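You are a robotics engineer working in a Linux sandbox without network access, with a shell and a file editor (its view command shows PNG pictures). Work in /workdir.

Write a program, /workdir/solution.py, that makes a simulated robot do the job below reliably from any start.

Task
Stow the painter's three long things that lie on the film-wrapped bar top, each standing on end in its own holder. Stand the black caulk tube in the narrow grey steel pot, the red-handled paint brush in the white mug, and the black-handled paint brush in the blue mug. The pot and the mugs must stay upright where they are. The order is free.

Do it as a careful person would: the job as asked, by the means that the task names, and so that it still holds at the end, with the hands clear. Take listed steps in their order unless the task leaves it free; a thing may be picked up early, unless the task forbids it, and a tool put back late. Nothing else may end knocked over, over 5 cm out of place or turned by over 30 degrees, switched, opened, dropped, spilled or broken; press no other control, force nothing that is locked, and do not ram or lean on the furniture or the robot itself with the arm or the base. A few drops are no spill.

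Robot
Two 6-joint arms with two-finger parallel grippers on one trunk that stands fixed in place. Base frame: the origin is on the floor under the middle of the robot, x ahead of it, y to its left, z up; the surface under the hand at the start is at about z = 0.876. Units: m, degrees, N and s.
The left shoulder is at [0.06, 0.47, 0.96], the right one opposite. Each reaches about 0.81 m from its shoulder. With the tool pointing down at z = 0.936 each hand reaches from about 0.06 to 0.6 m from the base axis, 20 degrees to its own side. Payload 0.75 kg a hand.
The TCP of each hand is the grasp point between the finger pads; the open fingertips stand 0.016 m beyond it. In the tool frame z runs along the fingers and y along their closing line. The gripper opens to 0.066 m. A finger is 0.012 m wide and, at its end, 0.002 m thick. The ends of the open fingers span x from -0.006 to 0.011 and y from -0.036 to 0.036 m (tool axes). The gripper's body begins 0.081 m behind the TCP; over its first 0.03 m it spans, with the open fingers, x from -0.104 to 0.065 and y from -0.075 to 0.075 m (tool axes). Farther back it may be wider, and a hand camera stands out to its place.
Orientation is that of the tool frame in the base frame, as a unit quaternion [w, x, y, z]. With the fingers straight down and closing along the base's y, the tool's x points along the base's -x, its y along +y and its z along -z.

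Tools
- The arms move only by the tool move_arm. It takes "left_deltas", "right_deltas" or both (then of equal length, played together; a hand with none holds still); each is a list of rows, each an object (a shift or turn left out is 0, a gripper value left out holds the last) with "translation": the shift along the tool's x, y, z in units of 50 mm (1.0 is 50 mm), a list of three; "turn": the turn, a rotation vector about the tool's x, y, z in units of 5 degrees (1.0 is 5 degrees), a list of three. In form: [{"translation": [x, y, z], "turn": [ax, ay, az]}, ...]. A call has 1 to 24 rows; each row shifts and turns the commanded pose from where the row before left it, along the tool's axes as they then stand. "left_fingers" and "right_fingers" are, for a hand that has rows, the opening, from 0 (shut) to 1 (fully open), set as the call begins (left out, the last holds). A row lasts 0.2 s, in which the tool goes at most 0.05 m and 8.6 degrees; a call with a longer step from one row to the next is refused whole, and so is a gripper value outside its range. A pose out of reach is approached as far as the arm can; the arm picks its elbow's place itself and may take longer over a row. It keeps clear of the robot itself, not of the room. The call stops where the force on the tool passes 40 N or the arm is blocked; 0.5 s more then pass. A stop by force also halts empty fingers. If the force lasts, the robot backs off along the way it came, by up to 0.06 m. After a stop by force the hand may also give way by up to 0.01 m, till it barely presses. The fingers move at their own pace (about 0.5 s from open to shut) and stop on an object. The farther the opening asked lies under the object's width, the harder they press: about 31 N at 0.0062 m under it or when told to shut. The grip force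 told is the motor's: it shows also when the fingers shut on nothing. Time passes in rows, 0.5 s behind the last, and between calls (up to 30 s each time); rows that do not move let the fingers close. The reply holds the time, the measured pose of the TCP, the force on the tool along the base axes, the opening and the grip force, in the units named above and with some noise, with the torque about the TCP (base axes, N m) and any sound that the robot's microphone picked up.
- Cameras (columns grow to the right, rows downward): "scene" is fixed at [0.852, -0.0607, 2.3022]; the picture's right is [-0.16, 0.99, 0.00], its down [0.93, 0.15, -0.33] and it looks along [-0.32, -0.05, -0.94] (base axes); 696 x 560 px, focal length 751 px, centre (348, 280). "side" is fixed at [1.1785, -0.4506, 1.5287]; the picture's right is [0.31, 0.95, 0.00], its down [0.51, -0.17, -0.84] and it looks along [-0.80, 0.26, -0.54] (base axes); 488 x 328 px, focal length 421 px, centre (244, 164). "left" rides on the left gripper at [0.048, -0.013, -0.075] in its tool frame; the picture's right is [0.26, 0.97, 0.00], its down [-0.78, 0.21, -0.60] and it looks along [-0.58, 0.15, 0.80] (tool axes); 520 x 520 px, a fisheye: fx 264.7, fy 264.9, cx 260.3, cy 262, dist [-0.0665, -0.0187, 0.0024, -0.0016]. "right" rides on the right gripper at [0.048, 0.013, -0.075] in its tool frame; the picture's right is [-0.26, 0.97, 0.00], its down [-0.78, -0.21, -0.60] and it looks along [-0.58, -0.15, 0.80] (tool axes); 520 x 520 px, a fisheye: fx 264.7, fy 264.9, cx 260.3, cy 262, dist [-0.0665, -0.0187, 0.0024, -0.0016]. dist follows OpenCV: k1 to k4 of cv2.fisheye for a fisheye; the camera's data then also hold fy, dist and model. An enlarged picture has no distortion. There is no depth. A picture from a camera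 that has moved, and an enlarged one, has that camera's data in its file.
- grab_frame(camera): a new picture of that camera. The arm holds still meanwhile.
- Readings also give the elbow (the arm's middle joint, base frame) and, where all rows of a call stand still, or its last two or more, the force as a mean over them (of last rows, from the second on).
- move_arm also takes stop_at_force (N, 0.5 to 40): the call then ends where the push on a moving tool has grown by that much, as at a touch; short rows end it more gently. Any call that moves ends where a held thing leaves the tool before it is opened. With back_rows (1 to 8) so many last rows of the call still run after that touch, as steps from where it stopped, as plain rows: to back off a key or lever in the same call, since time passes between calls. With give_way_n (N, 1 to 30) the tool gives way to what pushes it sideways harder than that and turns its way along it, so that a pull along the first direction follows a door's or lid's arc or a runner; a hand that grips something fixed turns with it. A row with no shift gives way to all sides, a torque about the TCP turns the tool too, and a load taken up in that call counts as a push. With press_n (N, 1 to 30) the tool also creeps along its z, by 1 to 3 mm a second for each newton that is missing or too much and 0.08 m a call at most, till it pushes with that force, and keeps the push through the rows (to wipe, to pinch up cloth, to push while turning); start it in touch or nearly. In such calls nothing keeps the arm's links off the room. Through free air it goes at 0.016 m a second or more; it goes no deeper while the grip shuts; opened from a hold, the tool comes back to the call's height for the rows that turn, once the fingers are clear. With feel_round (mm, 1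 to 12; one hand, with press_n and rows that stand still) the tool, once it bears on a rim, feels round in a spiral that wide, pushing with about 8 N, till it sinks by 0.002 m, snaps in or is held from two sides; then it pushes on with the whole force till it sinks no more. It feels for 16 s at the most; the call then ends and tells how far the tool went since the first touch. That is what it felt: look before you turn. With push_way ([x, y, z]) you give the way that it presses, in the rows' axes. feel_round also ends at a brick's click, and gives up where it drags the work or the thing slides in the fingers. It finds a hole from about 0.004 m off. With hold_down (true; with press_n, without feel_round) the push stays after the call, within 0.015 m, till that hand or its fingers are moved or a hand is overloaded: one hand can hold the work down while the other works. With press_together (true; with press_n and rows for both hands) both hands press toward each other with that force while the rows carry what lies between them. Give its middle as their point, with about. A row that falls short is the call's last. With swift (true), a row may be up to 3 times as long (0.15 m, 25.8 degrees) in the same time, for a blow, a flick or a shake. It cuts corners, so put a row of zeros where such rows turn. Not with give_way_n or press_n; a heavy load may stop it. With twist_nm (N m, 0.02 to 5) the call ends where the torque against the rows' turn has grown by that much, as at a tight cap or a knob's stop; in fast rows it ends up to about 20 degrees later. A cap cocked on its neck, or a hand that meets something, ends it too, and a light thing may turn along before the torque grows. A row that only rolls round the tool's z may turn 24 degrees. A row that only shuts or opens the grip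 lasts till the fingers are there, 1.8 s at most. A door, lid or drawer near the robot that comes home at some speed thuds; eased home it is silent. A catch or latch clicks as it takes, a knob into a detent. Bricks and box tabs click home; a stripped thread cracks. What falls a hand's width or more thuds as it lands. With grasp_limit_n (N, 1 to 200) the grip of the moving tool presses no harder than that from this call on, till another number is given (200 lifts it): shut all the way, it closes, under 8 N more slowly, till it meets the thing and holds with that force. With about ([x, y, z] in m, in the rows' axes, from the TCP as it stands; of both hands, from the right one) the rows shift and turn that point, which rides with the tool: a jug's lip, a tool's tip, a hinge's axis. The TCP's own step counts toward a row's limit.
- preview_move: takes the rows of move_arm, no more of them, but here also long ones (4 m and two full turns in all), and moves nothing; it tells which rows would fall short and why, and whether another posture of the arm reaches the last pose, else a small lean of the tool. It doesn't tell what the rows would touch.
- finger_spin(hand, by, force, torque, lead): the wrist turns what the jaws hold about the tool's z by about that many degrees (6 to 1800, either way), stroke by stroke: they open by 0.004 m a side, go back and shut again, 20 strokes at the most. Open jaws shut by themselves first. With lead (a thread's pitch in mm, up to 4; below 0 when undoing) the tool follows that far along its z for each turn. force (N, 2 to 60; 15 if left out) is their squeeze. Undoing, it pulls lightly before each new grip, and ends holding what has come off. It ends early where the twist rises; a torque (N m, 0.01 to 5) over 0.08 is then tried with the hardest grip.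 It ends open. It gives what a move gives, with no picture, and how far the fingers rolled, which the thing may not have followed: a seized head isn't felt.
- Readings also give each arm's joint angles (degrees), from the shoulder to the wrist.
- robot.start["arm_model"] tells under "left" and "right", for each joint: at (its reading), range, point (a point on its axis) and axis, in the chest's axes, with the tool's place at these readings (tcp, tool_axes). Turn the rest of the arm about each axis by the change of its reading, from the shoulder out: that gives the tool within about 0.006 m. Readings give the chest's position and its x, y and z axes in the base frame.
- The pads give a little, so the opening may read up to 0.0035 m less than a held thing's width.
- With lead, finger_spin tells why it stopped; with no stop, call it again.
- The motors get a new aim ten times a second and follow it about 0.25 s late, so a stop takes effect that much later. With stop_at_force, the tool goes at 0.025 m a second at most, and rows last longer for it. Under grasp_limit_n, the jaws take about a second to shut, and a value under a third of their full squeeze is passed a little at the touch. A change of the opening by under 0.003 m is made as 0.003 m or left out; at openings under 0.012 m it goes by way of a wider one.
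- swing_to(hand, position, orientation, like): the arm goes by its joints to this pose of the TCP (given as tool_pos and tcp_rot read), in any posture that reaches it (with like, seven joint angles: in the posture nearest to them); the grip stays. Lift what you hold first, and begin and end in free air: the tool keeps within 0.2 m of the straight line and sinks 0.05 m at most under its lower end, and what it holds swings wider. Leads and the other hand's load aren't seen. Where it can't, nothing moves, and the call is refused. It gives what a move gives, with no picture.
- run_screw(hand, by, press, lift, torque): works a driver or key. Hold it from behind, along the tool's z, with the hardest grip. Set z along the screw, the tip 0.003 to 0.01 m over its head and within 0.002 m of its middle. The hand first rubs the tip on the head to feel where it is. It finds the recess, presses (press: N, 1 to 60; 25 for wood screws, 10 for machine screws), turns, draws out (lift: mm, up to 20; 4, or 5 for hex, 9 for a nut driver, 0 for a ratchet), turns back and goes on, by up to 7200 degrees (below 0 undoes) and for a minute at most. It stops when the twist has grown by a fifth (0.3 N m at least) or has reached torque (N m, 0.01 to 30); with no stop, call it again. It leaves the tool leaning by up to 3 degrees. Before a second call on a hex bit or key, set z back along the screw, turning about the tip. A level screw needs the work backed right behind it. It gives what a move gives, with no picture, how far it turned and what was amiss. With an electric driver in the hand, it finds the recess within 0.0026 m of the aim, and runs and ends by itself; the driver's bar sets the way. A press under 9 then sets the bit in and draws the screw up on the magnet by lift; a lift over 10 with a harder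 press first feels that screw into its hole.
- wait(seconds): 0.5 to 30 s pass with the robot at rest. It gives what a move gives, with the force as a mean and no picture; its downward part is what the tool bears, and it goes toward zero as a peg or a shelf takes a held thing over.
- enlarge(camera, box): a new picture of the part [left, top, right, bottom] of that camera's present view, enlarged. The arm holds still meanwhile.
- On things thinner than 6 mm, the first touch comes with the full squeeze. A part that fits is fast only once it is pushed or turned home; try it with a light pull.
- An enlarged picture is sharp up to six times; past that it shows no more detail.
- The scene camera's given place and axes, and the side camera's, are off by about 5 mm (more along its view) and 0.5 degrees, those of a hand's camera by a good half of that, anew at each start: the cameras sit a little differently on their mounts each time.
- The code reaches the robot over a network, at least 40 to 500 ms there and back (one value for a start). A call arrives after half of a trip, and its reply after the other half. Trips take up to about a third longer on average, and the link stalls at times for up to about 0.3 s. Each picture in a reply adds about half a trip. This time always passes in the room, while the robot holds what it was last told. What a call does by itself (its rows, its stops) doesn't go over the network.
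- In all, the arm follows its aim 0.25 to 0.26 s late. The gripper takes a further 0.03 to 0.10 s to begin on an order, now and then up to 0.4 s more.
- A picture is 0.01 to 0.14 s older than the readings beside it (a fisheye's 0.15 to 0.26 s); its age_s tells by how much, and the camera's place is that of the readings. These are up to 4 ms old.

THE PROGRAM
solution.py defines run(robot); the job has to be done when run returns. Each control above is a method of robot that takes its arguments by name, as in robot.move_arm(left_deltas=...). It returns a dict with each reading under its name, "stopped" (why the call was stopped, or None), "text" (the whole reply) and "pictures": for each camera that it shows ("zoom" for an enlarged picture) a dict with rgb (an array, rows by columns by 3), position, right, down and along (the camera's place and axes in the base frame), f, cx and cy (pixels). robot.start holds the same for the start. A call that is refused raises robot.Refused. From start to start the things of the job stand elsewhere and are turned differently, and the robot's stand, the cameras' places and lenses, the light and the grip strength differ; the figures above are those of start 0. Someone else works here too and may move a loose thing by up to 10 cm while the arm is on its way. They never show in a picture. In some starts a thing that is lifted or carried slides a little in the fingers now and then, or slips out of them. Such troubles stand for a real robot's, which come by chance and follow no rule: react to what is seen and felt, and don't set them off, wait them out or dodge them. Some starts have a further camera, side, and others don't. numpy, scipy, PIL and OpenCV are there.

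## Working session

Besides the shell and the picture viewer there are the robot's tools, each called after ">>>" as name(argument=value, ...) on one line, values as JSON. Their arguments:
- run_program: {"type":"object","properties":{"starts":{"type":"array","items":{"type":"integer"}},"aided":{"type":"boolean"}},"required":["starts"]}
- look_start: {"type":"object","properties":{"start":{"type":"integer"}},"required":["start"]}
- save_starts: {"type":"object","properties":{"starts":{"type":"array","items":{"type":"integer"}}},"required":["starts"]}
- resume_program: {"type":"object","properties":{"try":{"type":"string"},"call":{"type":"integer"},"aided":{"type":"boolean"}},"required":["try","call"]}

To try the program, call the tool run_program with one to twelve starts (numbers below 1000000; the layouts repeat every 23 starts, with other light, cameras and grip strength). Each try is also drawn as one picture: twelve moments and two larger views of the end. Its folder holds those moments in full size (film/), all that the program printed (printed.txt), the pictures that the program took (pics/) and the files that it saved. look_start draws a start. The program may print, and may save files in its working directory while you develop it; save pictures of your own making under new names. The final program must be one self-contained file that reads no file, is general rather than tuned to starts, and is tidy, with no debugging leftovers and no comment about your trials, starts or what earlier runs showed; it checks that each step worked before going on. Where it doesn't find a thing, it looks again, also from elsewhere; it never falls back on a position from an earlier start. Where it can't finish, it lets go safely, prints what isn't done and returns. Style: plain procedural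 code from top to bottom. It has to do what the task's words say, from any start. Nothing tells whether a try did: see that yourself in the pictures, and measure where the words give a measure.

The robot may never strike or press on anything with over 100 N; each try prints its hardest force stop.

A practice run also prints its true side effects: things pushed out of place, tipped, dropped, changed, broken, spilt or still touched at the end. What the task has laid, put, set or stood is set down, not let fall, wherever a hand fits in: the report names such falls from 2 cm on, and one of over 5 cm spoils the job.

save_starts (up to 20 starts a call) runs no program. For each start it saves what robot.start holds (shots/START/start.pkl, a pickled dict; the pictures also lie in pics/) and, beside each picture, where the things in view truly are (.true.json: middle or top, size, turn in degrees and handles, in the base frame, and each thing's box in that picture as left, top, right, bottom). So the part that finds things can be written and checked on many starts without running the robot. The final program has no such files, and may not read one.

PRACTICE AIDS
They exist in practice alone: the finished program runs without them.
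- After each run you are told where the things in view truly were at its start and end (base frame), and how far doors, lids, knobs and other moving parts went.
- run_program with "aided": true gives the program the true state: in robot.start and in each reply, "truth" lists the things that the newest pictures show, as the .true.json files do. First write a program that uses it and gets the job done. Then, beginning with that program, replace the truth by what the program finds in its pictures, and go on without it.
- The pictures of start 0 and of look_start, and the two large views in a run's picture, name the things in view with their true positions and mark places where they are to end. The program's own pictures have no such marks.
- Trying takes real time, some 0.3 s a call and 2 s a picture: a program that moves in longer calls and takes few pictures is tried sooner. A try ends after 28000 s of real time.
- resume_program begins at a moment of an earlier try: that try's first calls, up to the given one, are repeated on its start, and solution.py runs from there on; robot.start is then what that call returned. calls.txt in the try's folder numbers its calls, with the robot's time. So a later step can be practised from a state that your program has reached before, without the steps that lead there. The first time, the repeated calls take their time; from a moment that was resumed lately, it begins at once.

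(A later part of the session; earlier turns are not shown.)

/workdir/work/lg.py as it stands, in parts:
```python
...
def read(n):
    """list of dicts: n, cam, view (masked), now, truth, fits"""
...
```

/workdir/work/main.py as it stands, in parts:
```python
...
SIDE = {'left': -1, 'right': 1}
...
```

View /workdir/work/a.png

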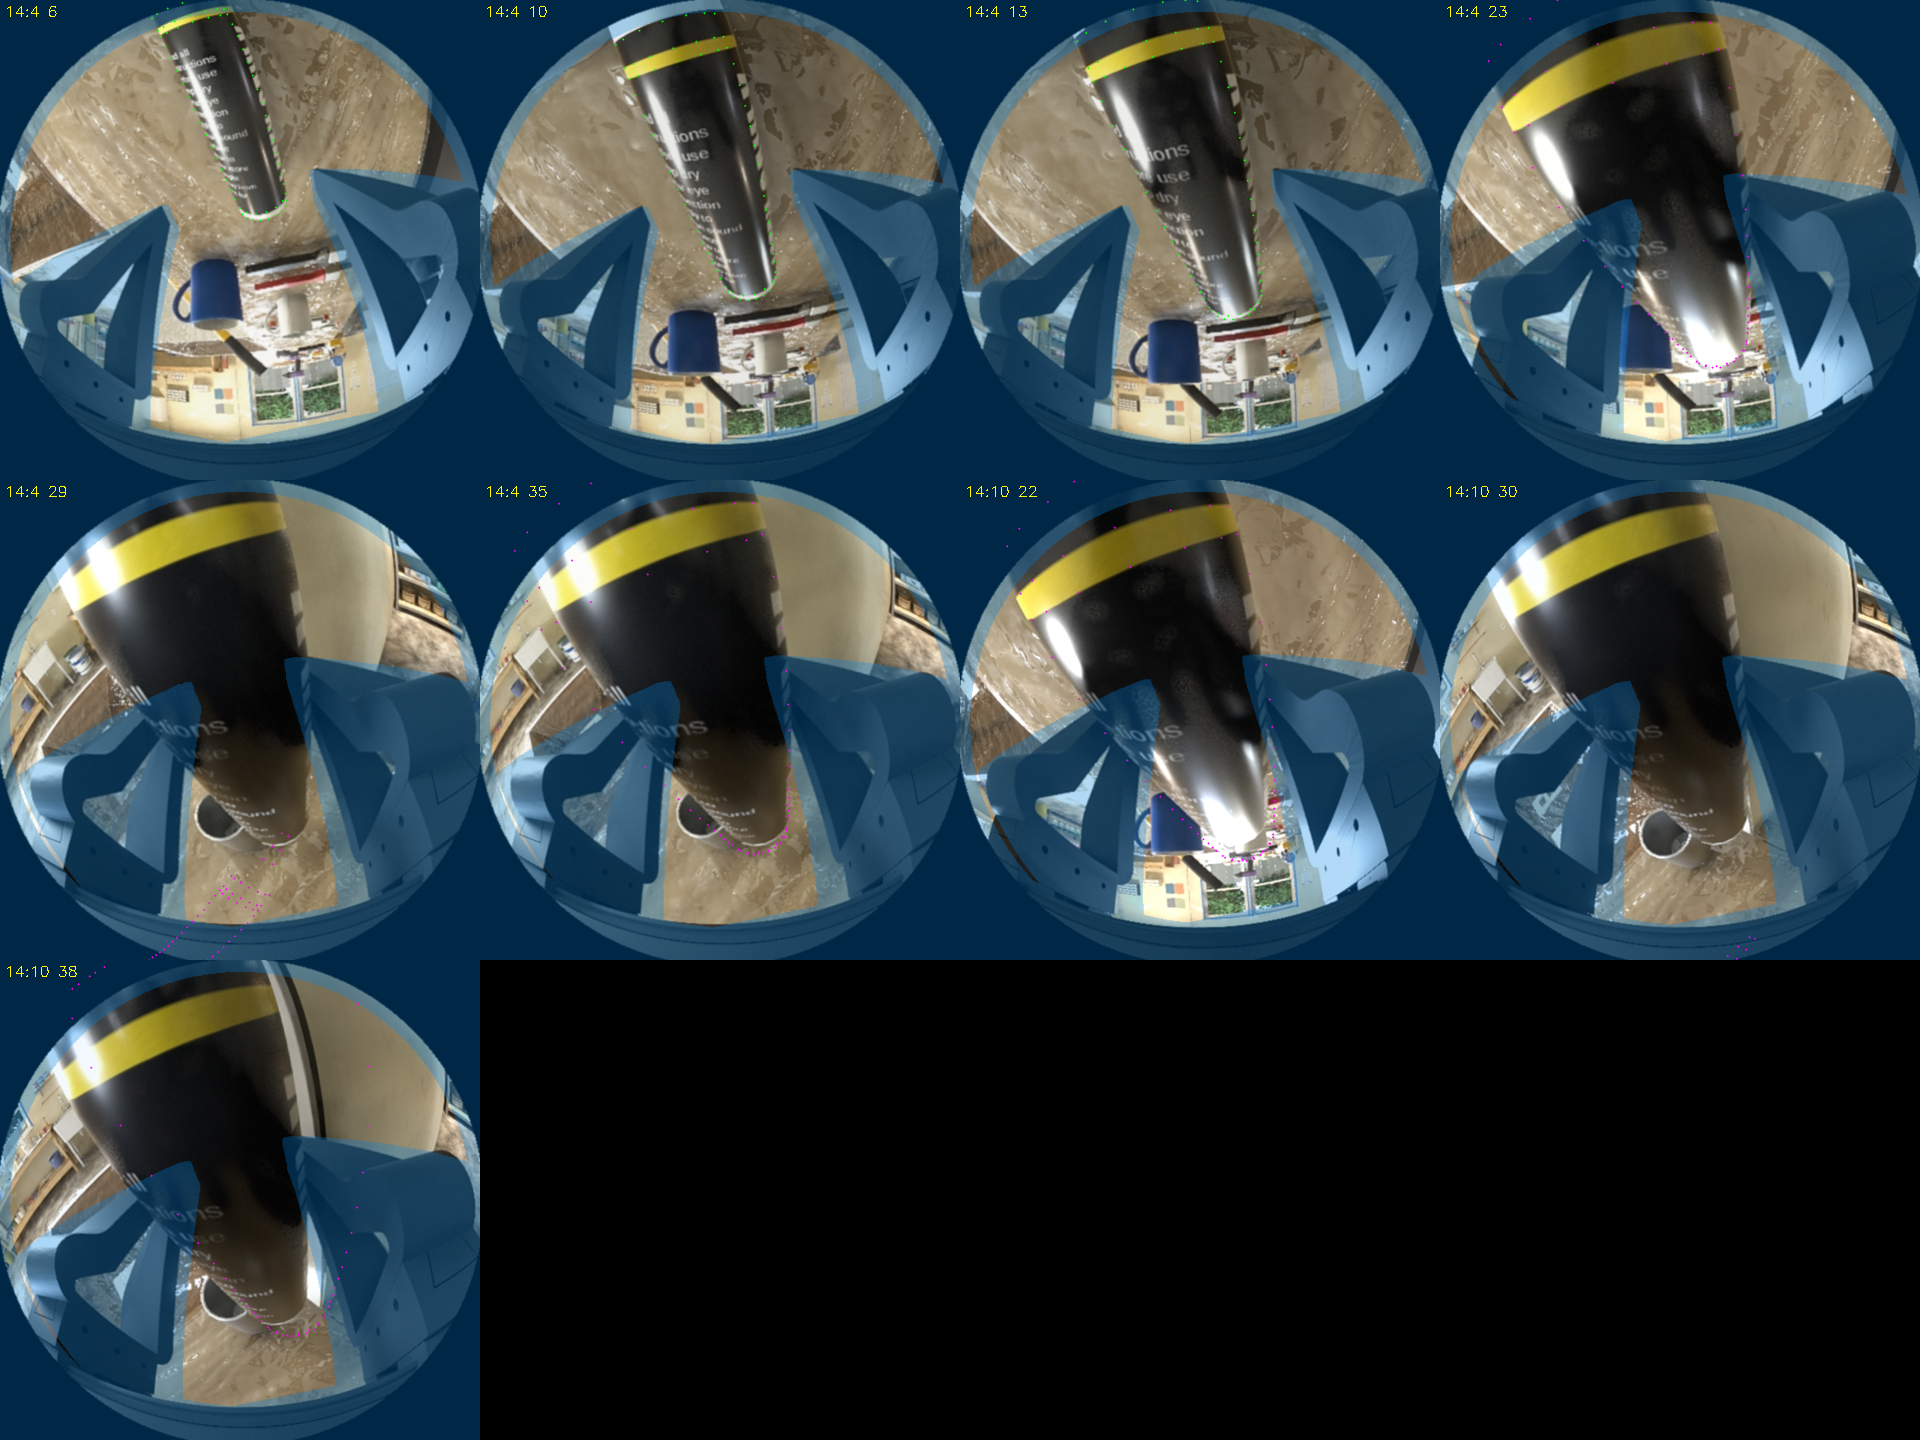

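```bash
cd /workdir/work; python3 - <<'E'
from lg import *
import os
sets=[]
for d in sorted(glob.glob('/workdir/runs/*/log.pkl')):
    name=os.path.basename(os.path.dirname(d)); r='%d:%s'%(int(name[:3]),name.split('start')[1])
    try: E=read(r)
    except Exception as x: print(r,x); continue
    t=[];b=[]
    for i,e in enumerate(E):
        if e['cam'] in SIDE:
            w=e['now'][e['cam']+'_width']; nz=0
            while i+nz+1<len(E) and E[i+nz+1]['cam']=='zoom': nz+=1
            if 0.041<w<0.046: t.append('%d/%d'%(e['n'],nz))
            if 0.034<w<0.04: b.append('%d/%d'%(e['n'],nz))
    print(r,'tube',' '.join(t),'| brush',' '.join(b))
E
```

```text
5:1 tube  | brush 
6:1 tube 17/0 21/0 | brush Traceback (most recent call last):
  File "<stdin>", line 11, in <module>
KeyError: 'right_width'
```

```bash
cd /workdir/work; ls; wc -l main.py; sed -n 1,420p main.py
```

```text
a.png
b.png
c.png
common.py
cr.py
ed1.py
ed2.py
ed3.py
ed4.py
edlib.py
exp_com.py
exp_zoom.py
fr.py
h1.py
h2.py
h3.py
harness.py
kin.py
lag.py
lg.py
m0.png
m1.png
m1.py
m2.png
m3.png
main.py
main_v1.py
main_v2.py
montage.py
o1.txt
o2.txt
ov.py
p0.txt
p1.txt
pr.sh
seats.pkl
sim1.py
st.py
t1.py
t10.py
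t11.py
t12.py
t13.py
t2.py
t3.py
t4.py
t5.py
t6.py
t7.py
t8.py
t9.py
test1.py
test2.py
tile.py
vis.py
zv.py
1093 main.py
"""Stand the caulk tube and the two paint brushes on end in their holders.

The scene camera finds things and holders. A thing is gripped across its middle with the hand's
camera on the side of its upper end, so that, once it is upright, that camera looks down along
it into the holder. Gripping and inserting are steered by that camera.

Poses are 4 x 4 matrices. A thing's own frame has its origin at the end it will stand on, z along
its length, y across its width and x through its thickness. Lengths are in metres.
"""
import itertools
from types import SimpleNamespace

import cv2
import numpy as np
from scipy.spatial.transform import Rotation

EX, EY, EZ = np.eye(3)
inv = np.linalg.inv

# ---------------------------------------------------------------- the job

TOP = 0.876
KINDS = ('blue', 'white', 'pot', 'tube', 'red', 'black')
HOME = {'tube': 'pot', 'black': 'blue', 'red': 'white'}
NAME = {'tube': 'caulk tube', 'black': 'black-handled brush', 'red': 'red-handled brush',
        'pot': 'steel pot', 'blue': 'blue mug', 'white': 'white mug'}
LENGTH = {'tube': 0.280, 'black': 0.222, 'red': 0.222, 'pot': 0.100, 'blue': 0.095, 'white': 0.095, 'broom': 0.45}
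RADIUS = {'tube': 0.0235, 'black': 0.019, 'red': 0.019, 'pot': 0.030, 'blue': 0.039, 'white': 0.039, 'broom': 0.014}
BORE = {'pot': 0.0273, 'blue': 0.0355, 'white': 0.0355}
FLOOR = {'pot': 0.004, 'blue': 0.007, 'white': 0.007}
# Where along a thing the fingers go (the tube's point of balance, a brush's ferrule), and how far beyond
# the TCP its axis then lies.
GRIP_AT = {'tube': 0.118, 'black': 0.149, 'red': 0.149}
GRIP_DEPTH = {'tube': -0.002, 'black': 0.009, 'red': 0.009}
# The point on its axis by which a thing is placed (grip point, rim, or lower end of the broom's grip),
# and that point's height on the crumpled film.
KEY = {**GRIP_AT, **{holder: LENGTH[holder] for holder in BORE}, 'broom': 0.1}
LEVEL = {'tube': TOP + 0.027, 'black': TOP + 0.016, 'red': TOP + 0.016,
         **{holder: TOP + 0.003 + LENGTH[holder] for holder in BORE}}
# Each body as cylinders along its z axis: from, to, radius, offset along x.
BRUSH = ((0, 0.125, 0.012, 0), (0.125, 0.222, 0.02, 0))
MUG = ((0, 0.095, 0.039, 0), (0.015, 0.085, 0.024, 0.052))
BODY = {'tube': ((0, 0.215, 0.024, 0), (0.215, 0.28, 0.007, 0)), 'black': BRUSH, 'red': BRUSH,
        'pot': ((0, 0.1, 0.03, 0),), 'blue': MUG, 'white': MUG, 'broom': ((-0.01, 0.5, 0.025, 0),)}
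# The middle of the tube's yellow ring.
RING = 0.183
# A brush handle's corners: place along it, half width, half thickness.
HANDLE = np.array([[0, 0.0065, 0.005], [0.061, 0.0115, 0.0065], [0.109, 0.0083, 0.0065], [0.135, 0.018, 0.007]])

# ---------------------------------------------------------------- the robot

SIDE = {'left': -1, 'right': 1}
UPPER_ARM, FOREARM, WRIST, ELBOW_OFFSET = 0.3059, 0.300, 0.1997, np.radians(11.31)
# Joint ranges used; the wrist stays bent one way, clear of its singular straight posture.
LOW = np.radians([-100, -50, 18, -173, 14, -173])
HIGH = np.radians([100, 69, 165, 173, 125, 173])
# Balls (x, y, z, radius in the tool frame) that cover half of the open hand.
HALF_HAND = np.array([[0.002, 0.036, 0.008, 0.008], [0.004, 0.042, -0.02, 0.014], [0.008, 0.047, -0.052, 0.024],
                      [0, 0.055, -0.093, 0.03], [0, 0.02, -0.093, 0.033], [0.053, 0.013, -0.083, 0.013]])
HAND = np.vstack([HALF_HAND, HALF_HAND * [1, -1, 1, 1],
                  [[-0.078, 0, -0.107, 0.034], [0, 0, -0.14, 0.035], [0, 0, -0.2, 0.042]]])
# Corners of a finger (y from its pad) and of the rail, which hide part of the hand camera's view.
FINGER = np.array([[-0.004, 0, 0.017], [0.008, 0, 0.017], [0.008, 0.004, 0.017], [-0.016, 0, -0.075],
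                   [0.024, 0, -0.055], [0.032, 0.015, -0.05], [0.032, 0.025, -0.055], [-0.016, 0.03, -0.075]])
RAIL = np.array(list(itertools.product((-0.03, 0.01), (-0.08, 0.08), (-0.074, -0.085))))

# Tilts of the grip (degrees), height of the first look at a thing, height of its foot over the rim
# before it goes in, and how far the hand draws back after letting go.
TILTS, LOOK, HOVER, BACK_OFF = (-5, 5, 15, 25), 0.11, 0.04, 0.07
# On the way in: the foot's height over the rim at each look, and how closely it keeps to the middle till then.
STAGES = {'tube': ((0.03, 0.002), (0.012, 0.0012), (-0.015, 0.0012), (-0.05, 0.002)),
          'black': ((0.02, 0.004), (-0.03, 0.004)), 'red': ((0.02, 0.004), (-0.03, 0.004))}
# The upward force that is more than the joints' friction accounts for.
TOUCH = 12
STILL = {'translation': [0, 0, 0]}


class Setback(Exception):
    """A step did not work out."""


# ---------------------------------------------------------------- poses

def unit(v):
    return v / np.maximum(np.linalg.norm(v, axis=-1, keepdims=True), 1e-12)


def frame(axes=np.eye(3), origin=(0, 0, 0)):
    T = np.zeros(np.broadcast_shapes(np.shape(axes)[:-2], np.shape(origin)[:-1]) + (4, 4))
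    T[..., :3, :3], T[..., :3, 3], T[..., 3, 3] = axes, origin, 1
    return T


def shift(vector):
    return frame(origin=vector)


def turn(vector, about=np.zeros(3)):
    R = Rotation.from_rotvec(vector).as_matrix()
    return frame(R, about - R @ about)


def place(T, points):
    return points @ T[:3, :3].T + T[:3, 3]


def spin(axis, angles):
    """Rotation matrices about one axis, for an array of angles."""
    K, angles = np.cross(np.eye(3), axis), np.asarray(angles)[..., None, None]
    return np.eye(3) + np.sin(angles) * K + (1 - np.cos(angles)) * (K @ K)


def difference(a, b):
    """The shift and the rotation vector from pose a to pose b, in the axes of a."""
    step = inv(a) @ b
    return step[:3, 3], Rotation.from_matrix(step[:3, :3]).as_rotvec()


def turn_between(a, b):
    """The rotation vector that takes direction a to direction b."""
    axis = np.cross(a, b)
    return unit(axis) * np.arctan2(np.linalg.norm(axis), a @ b)


def key_point(kind, pose):
    return place(pose, KEY[kind] * EZ)


def posed(kind, point, axis, face=EZ):
    """The pose with the key point at point, z along axis and x toward face."""
    y = unit(np.cross(axis, face))
    return frame(np.stack([np.cross(y, axis), y, axis], -1), point - KEY[kind] * axis)


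def heading(angle):
    return np.array([np.cos(angle), np.sin(angle), 0])


# ---------------------------------------------------------------- seeing

# The colour step expected across an edge, as weights on (brightness, redness, blueness).
DARK, PALE, GREY, RED = (-1.6, -1.0, 1.8), (1.0, -1.0, 2.6), (0, -2.0, 4.5), (0, 2.2, 0)
BRIGHTER, DARKER, YELLOWER, LESS_YELLOW = (2.2, 0, 0), (-2.2, 0, 0), (0.6, 0, -1.2), (-0.6, 0, 1.2)
DULL, YELLOW = (-1.0, -1.5, 3.0), (1.5, 0, -1.2)
# Lowest and highest (brightness, redness, blueness) of a colour, and the stretches of each thing that have it.
COLOUR = {'dark': ((0, -1, -0.25), (0.85, 0.2, 0.3)), 'pale': ((0.75, -1, -0.19), (2, 0.15, 0.2)),
          'red': ((0, 0.3, -2), (2, 2, 0)), 'yellow': ((0.5, -1, -2), (2, 0.35, -0.36)),
          'brown': ((0.5, 0, -0.6), (1.7, 0.35, -0.2)), 'blue': ((0, -2, 0.17), (2, 0.1, 3)),
          'grey': ((0, -1, -0.19), (1.3, 0.15, 0.2)), 'lit': ((0.6, -1, -2), (2, 0.35, -0.05))}
STRETCHES = {'tube': ((0.02, 0.17, 'dark'), (0.181, 0.185, 'yellow'), (0.203, 0.213, 'pale')),
             'black': ((0.02, 0.12, 'grey'), (0.14, 0.16, 'pale'), (0.175, 0.215, 'brown')),
             'red': ((0.02, 0.12, 'red'), (0.14, 0.16, 'pale'), (0.175, 0.215, 'brown')),
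             'broom': ((0.01, 0.09, 'grey'), (0.11, 0.25, 'lit'))}
# The likeness from which on a thing counts as found.
SURE = 0.52
# How far from a rough or a close guess edges are sought, round by round.
COARSE, FINE = (0.012, 0.008, 0.005, 0.003, 0.002), (0.003, 0.002, 0.001)


def project(view, points):
    d = points - view['position']
    x, y, z = d @ view['right'], d @ view['down'], d @ view['along']
    if 'dist' in view:
        r = np.maximum(np.hypot(x, y), 1e-9)
        angle = np.minimum(np.arctan2(r, z), 1.4)
        scale = angle * np.polyval(np.append(view['dist'][::-1], 1), angle ** 2) / r
    else:
        scale = 1 / np.maximum(z, 0.005)
    return np.stack([view['cx'] - 0.5 + view['f'] * x * scale,
                     view['cy'] - 0.5 + view.get('fy', view['f']) * y * scale], -1)


def sample(image, pixels):
    pixels = pixels.astype(np.float32)
    return cv2.remap(image, pixels[..., 0], pixels[..., 1], cv2.INTER_LINEAR)


def prepare(picture):
    """Add colour features (brightness relative to the wood) and a map of the usable pixels."""
    rgb = cv2.GaussianBlur(picture['rgb'].astype(np.float32), (0, 0), 0.7)
    light = rgb.mean(-1)
    red = (rgb[..., 0] - rgb[..., 1]) / (light + 15)
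    blue = (rgb[..., 2] - (rgb[..., 0] + rgb[..., 1]) / 2) / (light + 15)
    wood = (blue < -0.15) & (blue > -0.5)
    level = np.median(light[wood]) if wood.mean() > 0.02 else 120
    clear = np.ones(light.shape, np.float32)
    if 'dist' in picture:
        v, u = np.indices(light.shape)
        clear[np.hypot(u - picture['cx'], v - picture['cy']) > 0.48 * len(light)] = 0
    features = np.dstack([np.minimum(light / level, 1.8), red, blue]).astype(np.float32)
    return dict(picture, features=features, clear=clear)


def hiding(view, corners, margin=2):
    """The view without the part that a convex body with these corners covers."""
    clear, middle, t = view['clear'].copy(), corners.mean(0), np.linspace(0, 1, 7)[:, None]
    pairs = np.array(list(itertools.combinations(corners, 2)))
    a, b = pairs[:, :1], pairs[:, 1:]
    fans = np.concatenate([middle + t * (a - middle), a + t * (b - a), b + t * (middle - b)], 1)
    covered = np.zeros(clear.shape, np.uint8)
    for fan in np.rint(np.clip(project(view, fans), -9000, 9000)).astype(np.int32):
        cv2.fillPoly(covered, [fan], 1)
    clear[cv2.dilate(covered, np.ones((2 * margin + 1,) * 2, np.uint8)) > 0] = 0
    return dict(view, clear=clear)


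def hiding_thing(view, kind, pose):
    """The view without the part that this thing covers."""
    if kind in ('red', 'black'):
        parts = [(0, 0.125, 0.007, 0.012), (0.125, LENGTH[kind], 0.008, 0.019)]
    else:
        parts = [(0, 0.215 if kind == 'tube' else LENGTH[kind], RADIUS[kind], RADIUS[kind])]
    ring = np.array([heading(a) for a in np.radians(np.arange(0, 360, 22.5))])
    for z0, z1, half_x, half_y in parts:
        corners = np.vstack([ring * [half_x, half_y, 0] + z * EZ for z in (z0, z1)])
        view = hiding(view, place(pose, corners))
    return view


def straight(a, b, outward, step, count):
    t = (np.arange(count)[:, None] + 0.5) / count
    return [(np.array(a) * (1 - t) + np.array(b) * t, unit(np.subtract(b, a)), outward, step)]


def flanks(eye, z0, z1, r0, r1, step, count):
    """The two outlines of a cone about the z axis."""
    half = np.arccos(min((r0 + r1) / 2 / max(np.hypot(*eye[:2]), 1e-6), 1))
    sides = [heading(np.arctan2(eye[1], eye[0]) + a) for a in (-half, half)]
    return [straight(r0 * n + z0 * EZ, r1 * n + z1 * EZ, n, step, count)[0] for n in sides]


def arc(eye, z, r, near, outward, step, count):
    """The near or far part of a circle about the z axis; outward is (radial, axial)."""
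    half = np.arccos(min(r / max(np.hypot(*eye[:2]), 1e-6), 1))
    spread = np.linspace(-0.85, 0.85, count)
    angles = np.arctan2(eye[1], eye[0]) + (spread * half if near else np.pi + spread * (np.pi - half))
    n = np.array([heading(a) for a in angles])
    return [(r * n + z * EZ, np.cross(EZ, n), outward[0] * n + outward[1] * EZ, step)]


def outline(kind, eye):
    """A thing's edges seen from eye, in its own frame: points, tangents, outward ways, colour steps."""
    r, length = RADIUS[kind], LENGTH[kind]
    if kind in BORE:
        wall = PALE if kind == 'white' else GREY
        parts = arc(eye, length, r, False, (1, 1), wall, 16) + arc(eye, 0.002, r, True, (1, -1), wall, 8)
        parts += flanks(eye, 0.01, length, r, r, wall, 6) + arc(eye, length, BORE[kind], True, (-1, 0), BRIGHTER, 16)
        if kind == 'pot':
            parts += arc(eye, length, BORE[kind], False, (-1, 0), BRIGHTER, 12)
    elif kind == 'tube':
        parts = flanks(eye, 0.012, 0.176, r, r, DARK, 14) + flanks(eye, 0.225, 0.277, 0.0068, 0.0032, PALE, 3)
        parts += arc(eye, 0.001, r, eye[2] > 0, (1, -1), PALE, 9)
        for z, step in ((0.0098, BRIGHTER), (0.1797, LESS_YELLOW), (0.1862, YELLOWER), (0.2008, DARKER)):
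            parts += arc(eye, z, r, True, (0, 1), step, 7)
    elif kind == 'broom':
        parts = flanks(eye, 0.005, 0.095, r, r, DULL, 10) + flanks(eye, 0.11, 0.25, 0.0115, 0.0115, YELLOW, 8)
        parts += arc(eye, 0, r, eye[2] > 0, (1, -1), DULL, 5) + arc(eye, 0.1, r, True, (0, 1), DARKER, 5)
    else:
        handle, face, parts = RED if kind == 'red' else DULL, np.sign(eye[0]), []
        for side in (-1, 1):
            x = -face if side * eye[1] > 0.015 else face
            corners = [(x * (thick - 0.001), side * wide, z) for z, wide, thick in HANDLE]
            for a, b, count in zip(corners, corners[1:], (6, 5, 3)):
                parts += straight(a, b, side * EY, handle, count)
            parts += straight((x * 0.007, side * 0.0187, 0.138), (x * 0.007, side * 0.0187, 0.164), side * EY, PALE, 5)
        x = -face if eye[2] < 0 else face
        parts += straight((x * 0.004, -0.005, 0), (x * 0.004, 0.005, 0), -EZ, handle, 3)
        parts += straight((face * 0.008, -0.016, 0.166), (face * 0.008, 0.016, 0.166), EZ, GREY, 5)
        parts += straight((face * 0.0075, -0.015, 0.135), (face * 0.0075, 0.015, 0.135), EZ,
                          RED if kind == 'red' else DARKER, 5)
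    return [np.vstack([np.broadcast_to(part[i], part[0].shape) for part in parts]) for i in range(4)]


def drawn(view, kind, pose, mapping):
    """The outline through a mapping to a plane: own points, mapped points, their normals, colour steps."""
    points, tangents, outward, steps = outline(kind, place(inv(pose), view['position']))
    at, ahead, aside = (mapping(place(pose, points + 1e-4 * d)) for d in (0, tangents, outward))
    normals = unit((ahead - at)[:, ::-1] * [1, -1])
    return points, at, normals * np.sign(((aside - at) * normals).sum(-1, keepdims=True)), steps


def trace(view, kind, pose, span):
    """For each usable outline point, the best edge in the picture within span across it."""
    points, at, normals, steps = drawn(view, kind, pose, lambda X: project(view, X))
    scale = view['f'] / np.linalg.norm(place(pose, points) - view['position'], axis=-1)
    pitch = np.maximum(span * scale, 2.0) / 10
    t = np.arange(-10, 11)
    line = at[:, None] + (pitch[:, None] * t)[..., None] * normals[:, None]
    gap = (np.maximum(1.5, 2 * pitch)[:, None] * normals)[:, None]
    contrast = ((sample(view['features'], line - gap) - sample(view['features'], line + gap)) * steps[:, None]).sum(-1)
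    usable = sample(view['clear'], line - gap) * sample(view['clear'], line + gap) > 0.99
    contrast = np.maximum(contrast, 0) * usable
    best = (np.tanh(contrast) * np.exp(-0.5 * (t / 9) ** 2)).argmax(1)
    peak = contrast * (np.abs(t - t[best, None]) <= np.maximum(3, 2 / pitch)[:, None])
    mass = np.maximum(peak - 0.6 * peak.max(1, keepdims=True), 0) + 1e-9
    offset = (mass * t).sum(1) / mass.sum(1) * pitch
    return {'points': points, 'found': at + offset[:, None] * normals, 'normals': normals, 'scale': scale,
            'offset': offset, 'usable': usable[:, 10], 'strength': np.minimum(peak.max(1), 1) * usable[:, 10]}


def colour_share(view, points, colour):
    """The share of the visible points that have this colour, or None if none is visible."""
    pixels = np.vstack([project(view, points), [-9, -9]])[None]
    values = sample(view['features'], pixels)[sample(view['clear'], pixels) > 0.99]
    low, high = COLOUR[colour]
    return ((values > low) & (values < high)).all(-1).mean() if len(values) else None


def likeness(view, kind, pose):
    """From 0 to 1: how well the picture's edges and colours agree with this thing at this pose."""
    edge = trace(view, kind, pose, 0.002)
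    hits = edge['strength'] * np.exp(-0.5 * (edge['offset'] / np.hypot(1.2, 0.0008 * edge['scale'])) ** 2)
    score = hits.sum() / max(edge['usable'].sum(), 0.4 * len(hits))
    if kind in BORE:
        shell = np.array([r * heading(a) + z * EZ for r, z in ((0.039, 0.03), (0.039, 0.07), (0.055, 0.08))
                          for a in np.radians(np.arange(0, 360, 6))])
        bluish = (colour_share(view, place(pose, shell), 'blue') or 0) > 0.015
        return score * (1 if bluish == (kind == 'blue') or kind == 'pot' else 0.6)
    eye = place(inv(pose), view['position'])
    face = np.sign(eye[0]) * 0.007 * EX if kind in ('red', 'black') else RADIUS[kind] * unit(eye * [1, 1, 0])
    for z0, z1, colour in STRETCHES[kind]:
        points = np.array([face + z * EZ + aside * np.cross(EZ, unit(face))
                           for z in np.linspace(z0, z1, 8) for aside in (-0.004, 0, 0.004)])
        # At a grazing angle a glossy surface shows the room instead of its own colour.
        share = colour_share(view, place(pose, points[unit(eye - points) @ unit(face) > 0.35]), colour)
        score *= 0.85 if share is None else 0.5 + 0.5 * min(share / 0.7, 1)
    return score


def fit(views, kind, guess, freedom, spans):
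    """Pull a pose onto the pictures' edges. freedom: how far it may shift and turn along its own axes."""
    def moved(x):
        x = x * freedom
        return guess @ shift(x[:3]) @ turn(x[3:], KEY[kind] * EZ)

    def misfit(x):
        pose = moved(x)
        at = np.vstack([project(view, place(pose, edge['points'])) for view, edge in zip(views, edges)])
        return ((at - found) * normals).sum(-1) / np.hypot(1.0, span * scale / 4)

    x = np.zeros(6)
    for span in spans:
        edges = [trace(view, kind, moved(x), span) for view in views]
        found, normals, scale, strength = (np.concatenate([edge[key] for edge in edges])
                                           for key in ('found', 'normals', 'scale', 'strength'))
        for _ in range(3):
            r = misfit(x)
            J = np.stack([(misfit(x + 1e-3 * e) - r) / 1e-3 for e in np.eye(6)], -1)
            weight = strength ** 2 / (1 + r * r)
            x = x - np.linalg.solve(J.T * weight @ J + np.eye(6), J.T @ (weight * r) + x)
    return np.mean([likeness(view, kind, moved(x)) for view in views]), moved(x)


def slide(view, kind, centre, half, poses, count, cell=0.004):
    """Slide the poses over a level window about centre. Returns the best places as (score, pose)."""
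    n, pad, eye = np.ceil(np.array(half) / cell).astype(int), int(0.2 / cell), view['position']
    gx, gy = np.meshgrid(*[np.arange(-k - pad, k + pad + 1) * cell for k in n], indexing='ij')
    pixels = project(view, centre + np.stack([gx, gy, 0 * gx], -1))
    blur = 0.35 * cell * view['f'] / np.linalg.norm(centre - eye)
    plan = sample(cv2.GaussianBlur(view['features'], (0, 0), blur), pixels)
    plan[sample(view['clear'], pixels) < 0.99] = np.nan

    def onto_plan(X):
        return (eye + (X - eye) * (centre[2] - eye[2]) / np.minimum(X[:, 2:] - eye[2], -0.01) - centre)[:, :2] / cell

    def window(at):
        i, j = np.clip(np.rint(at).astype(int) + pad, 0, 2 * pad)
        return plan[i:i + 2 * n[0] + 1, j:j + 2 * n[1] + 1]

    scores = []
    for pose in poses:
        _, at, normals, steps = drawn(view, kind, pose, onto_plan)
        contrast = np.array([(window(a - 0.9 * d) - window(a + 0.9 * d)) @ step
                             for a, d, step in zip(at, normals, steps.astype(np.float32))])
        seen = np.maximum(np.isfinite(contrast).sum(0), 0.6 * len(at))
        scores.append(np.nansum(np.clip(contrast, -0.5, 1), 0) / seen)
    scores, found = np.array(scores), []
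    for _ in range(count):
        k, i, j = np.unravel_index(scores.argmax(), scores.shape)
        found.append((scores[k, i, j], shift([(i - n[0]) * cell, (j - n[1]) * cell, 0]) @ poses[k]))
        scores[:, max(i - 3, 0):i + 4, max(j - 3, 0):j + 4] = -1
    return found


def best_fit(views, kind, guesses, freedom, spans=COARSE):
    return max((fit(views, kind, guess, np.array(freedom), spans) for guess in guesses), key=lambda result: result[0])


def find_lying(view, kind, centre, half, angles, leeway):
    """A lying thing within a window. leeway: how well its height is known."""
    poses = [posed(kind, centre, heading(a)) for a in angles]
    guesses = [pose for _, pose in slide(view, kind, centre, half, poses, 8)]
    return best_fit([view], kind, guesses, (leeway, 0.02, 0.02, 0.1, 0.08, 8 * leeway))


def find_holder(view, kind, centres, half, leeway):
    """An upright holder whose rim lies within a window about one of the centres."""
    found = [hit for centre in centres
             for hit in slide(view, kind, centre, (half, half), [posed(kind, centre, EZ, EX)], 2, 0.003)]
    guesses = [pose for _, pose in sorted(found, key=lambda hit: -hit[0])[:5]]
    return best_fit([view], kind, guesses, (0.02, 0.02, leeway, 5 * leeway, 5 * leeway, 0))


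def with_handle(view, kind, pose):
    """A mug's pose, spun so that x points at its handle. A handle not seen is taken to be behind the mug."""
    view = hiding_thing(view, kind, pose)
    bow = np.array([[0.052 + 0.015 * np.cos(a), 0, 0.05 + 0.027 * np.sin(a)] for a in np.linspace(-2, 2, 15)])
    spun = [pose @ turn(a * EZ) for a in np.radians(np.arange(0, 360, 6))]
    shares = np.array([colour_share(view, place(p, bow), 'blue' if kind == 'blue' else 'pale') or 0 for p in spun])
    shares = sum(np.roll(shares, k) for k in (-1, 0, 1)) / 3
    behind = [p[:3, 0] @ unit(p[:3, 3] - view['position']) for p in spun]
    return spun[np.argmax(shares if shares.max() > 0.35 else behind)]


def find_broom(view):
    """The broom whose handle leans in over the far edge of the bar."""
    guesses = []
    for y in (-0.4, 0, 0.4):
        centre = np.array([0.68, y, TOP + 0.1])
        poses = [posed('broom', centre, unit(heading(a) - 1.15 * EZ)) for a in np.radians(np.arange(-90, 91, 5))]
```

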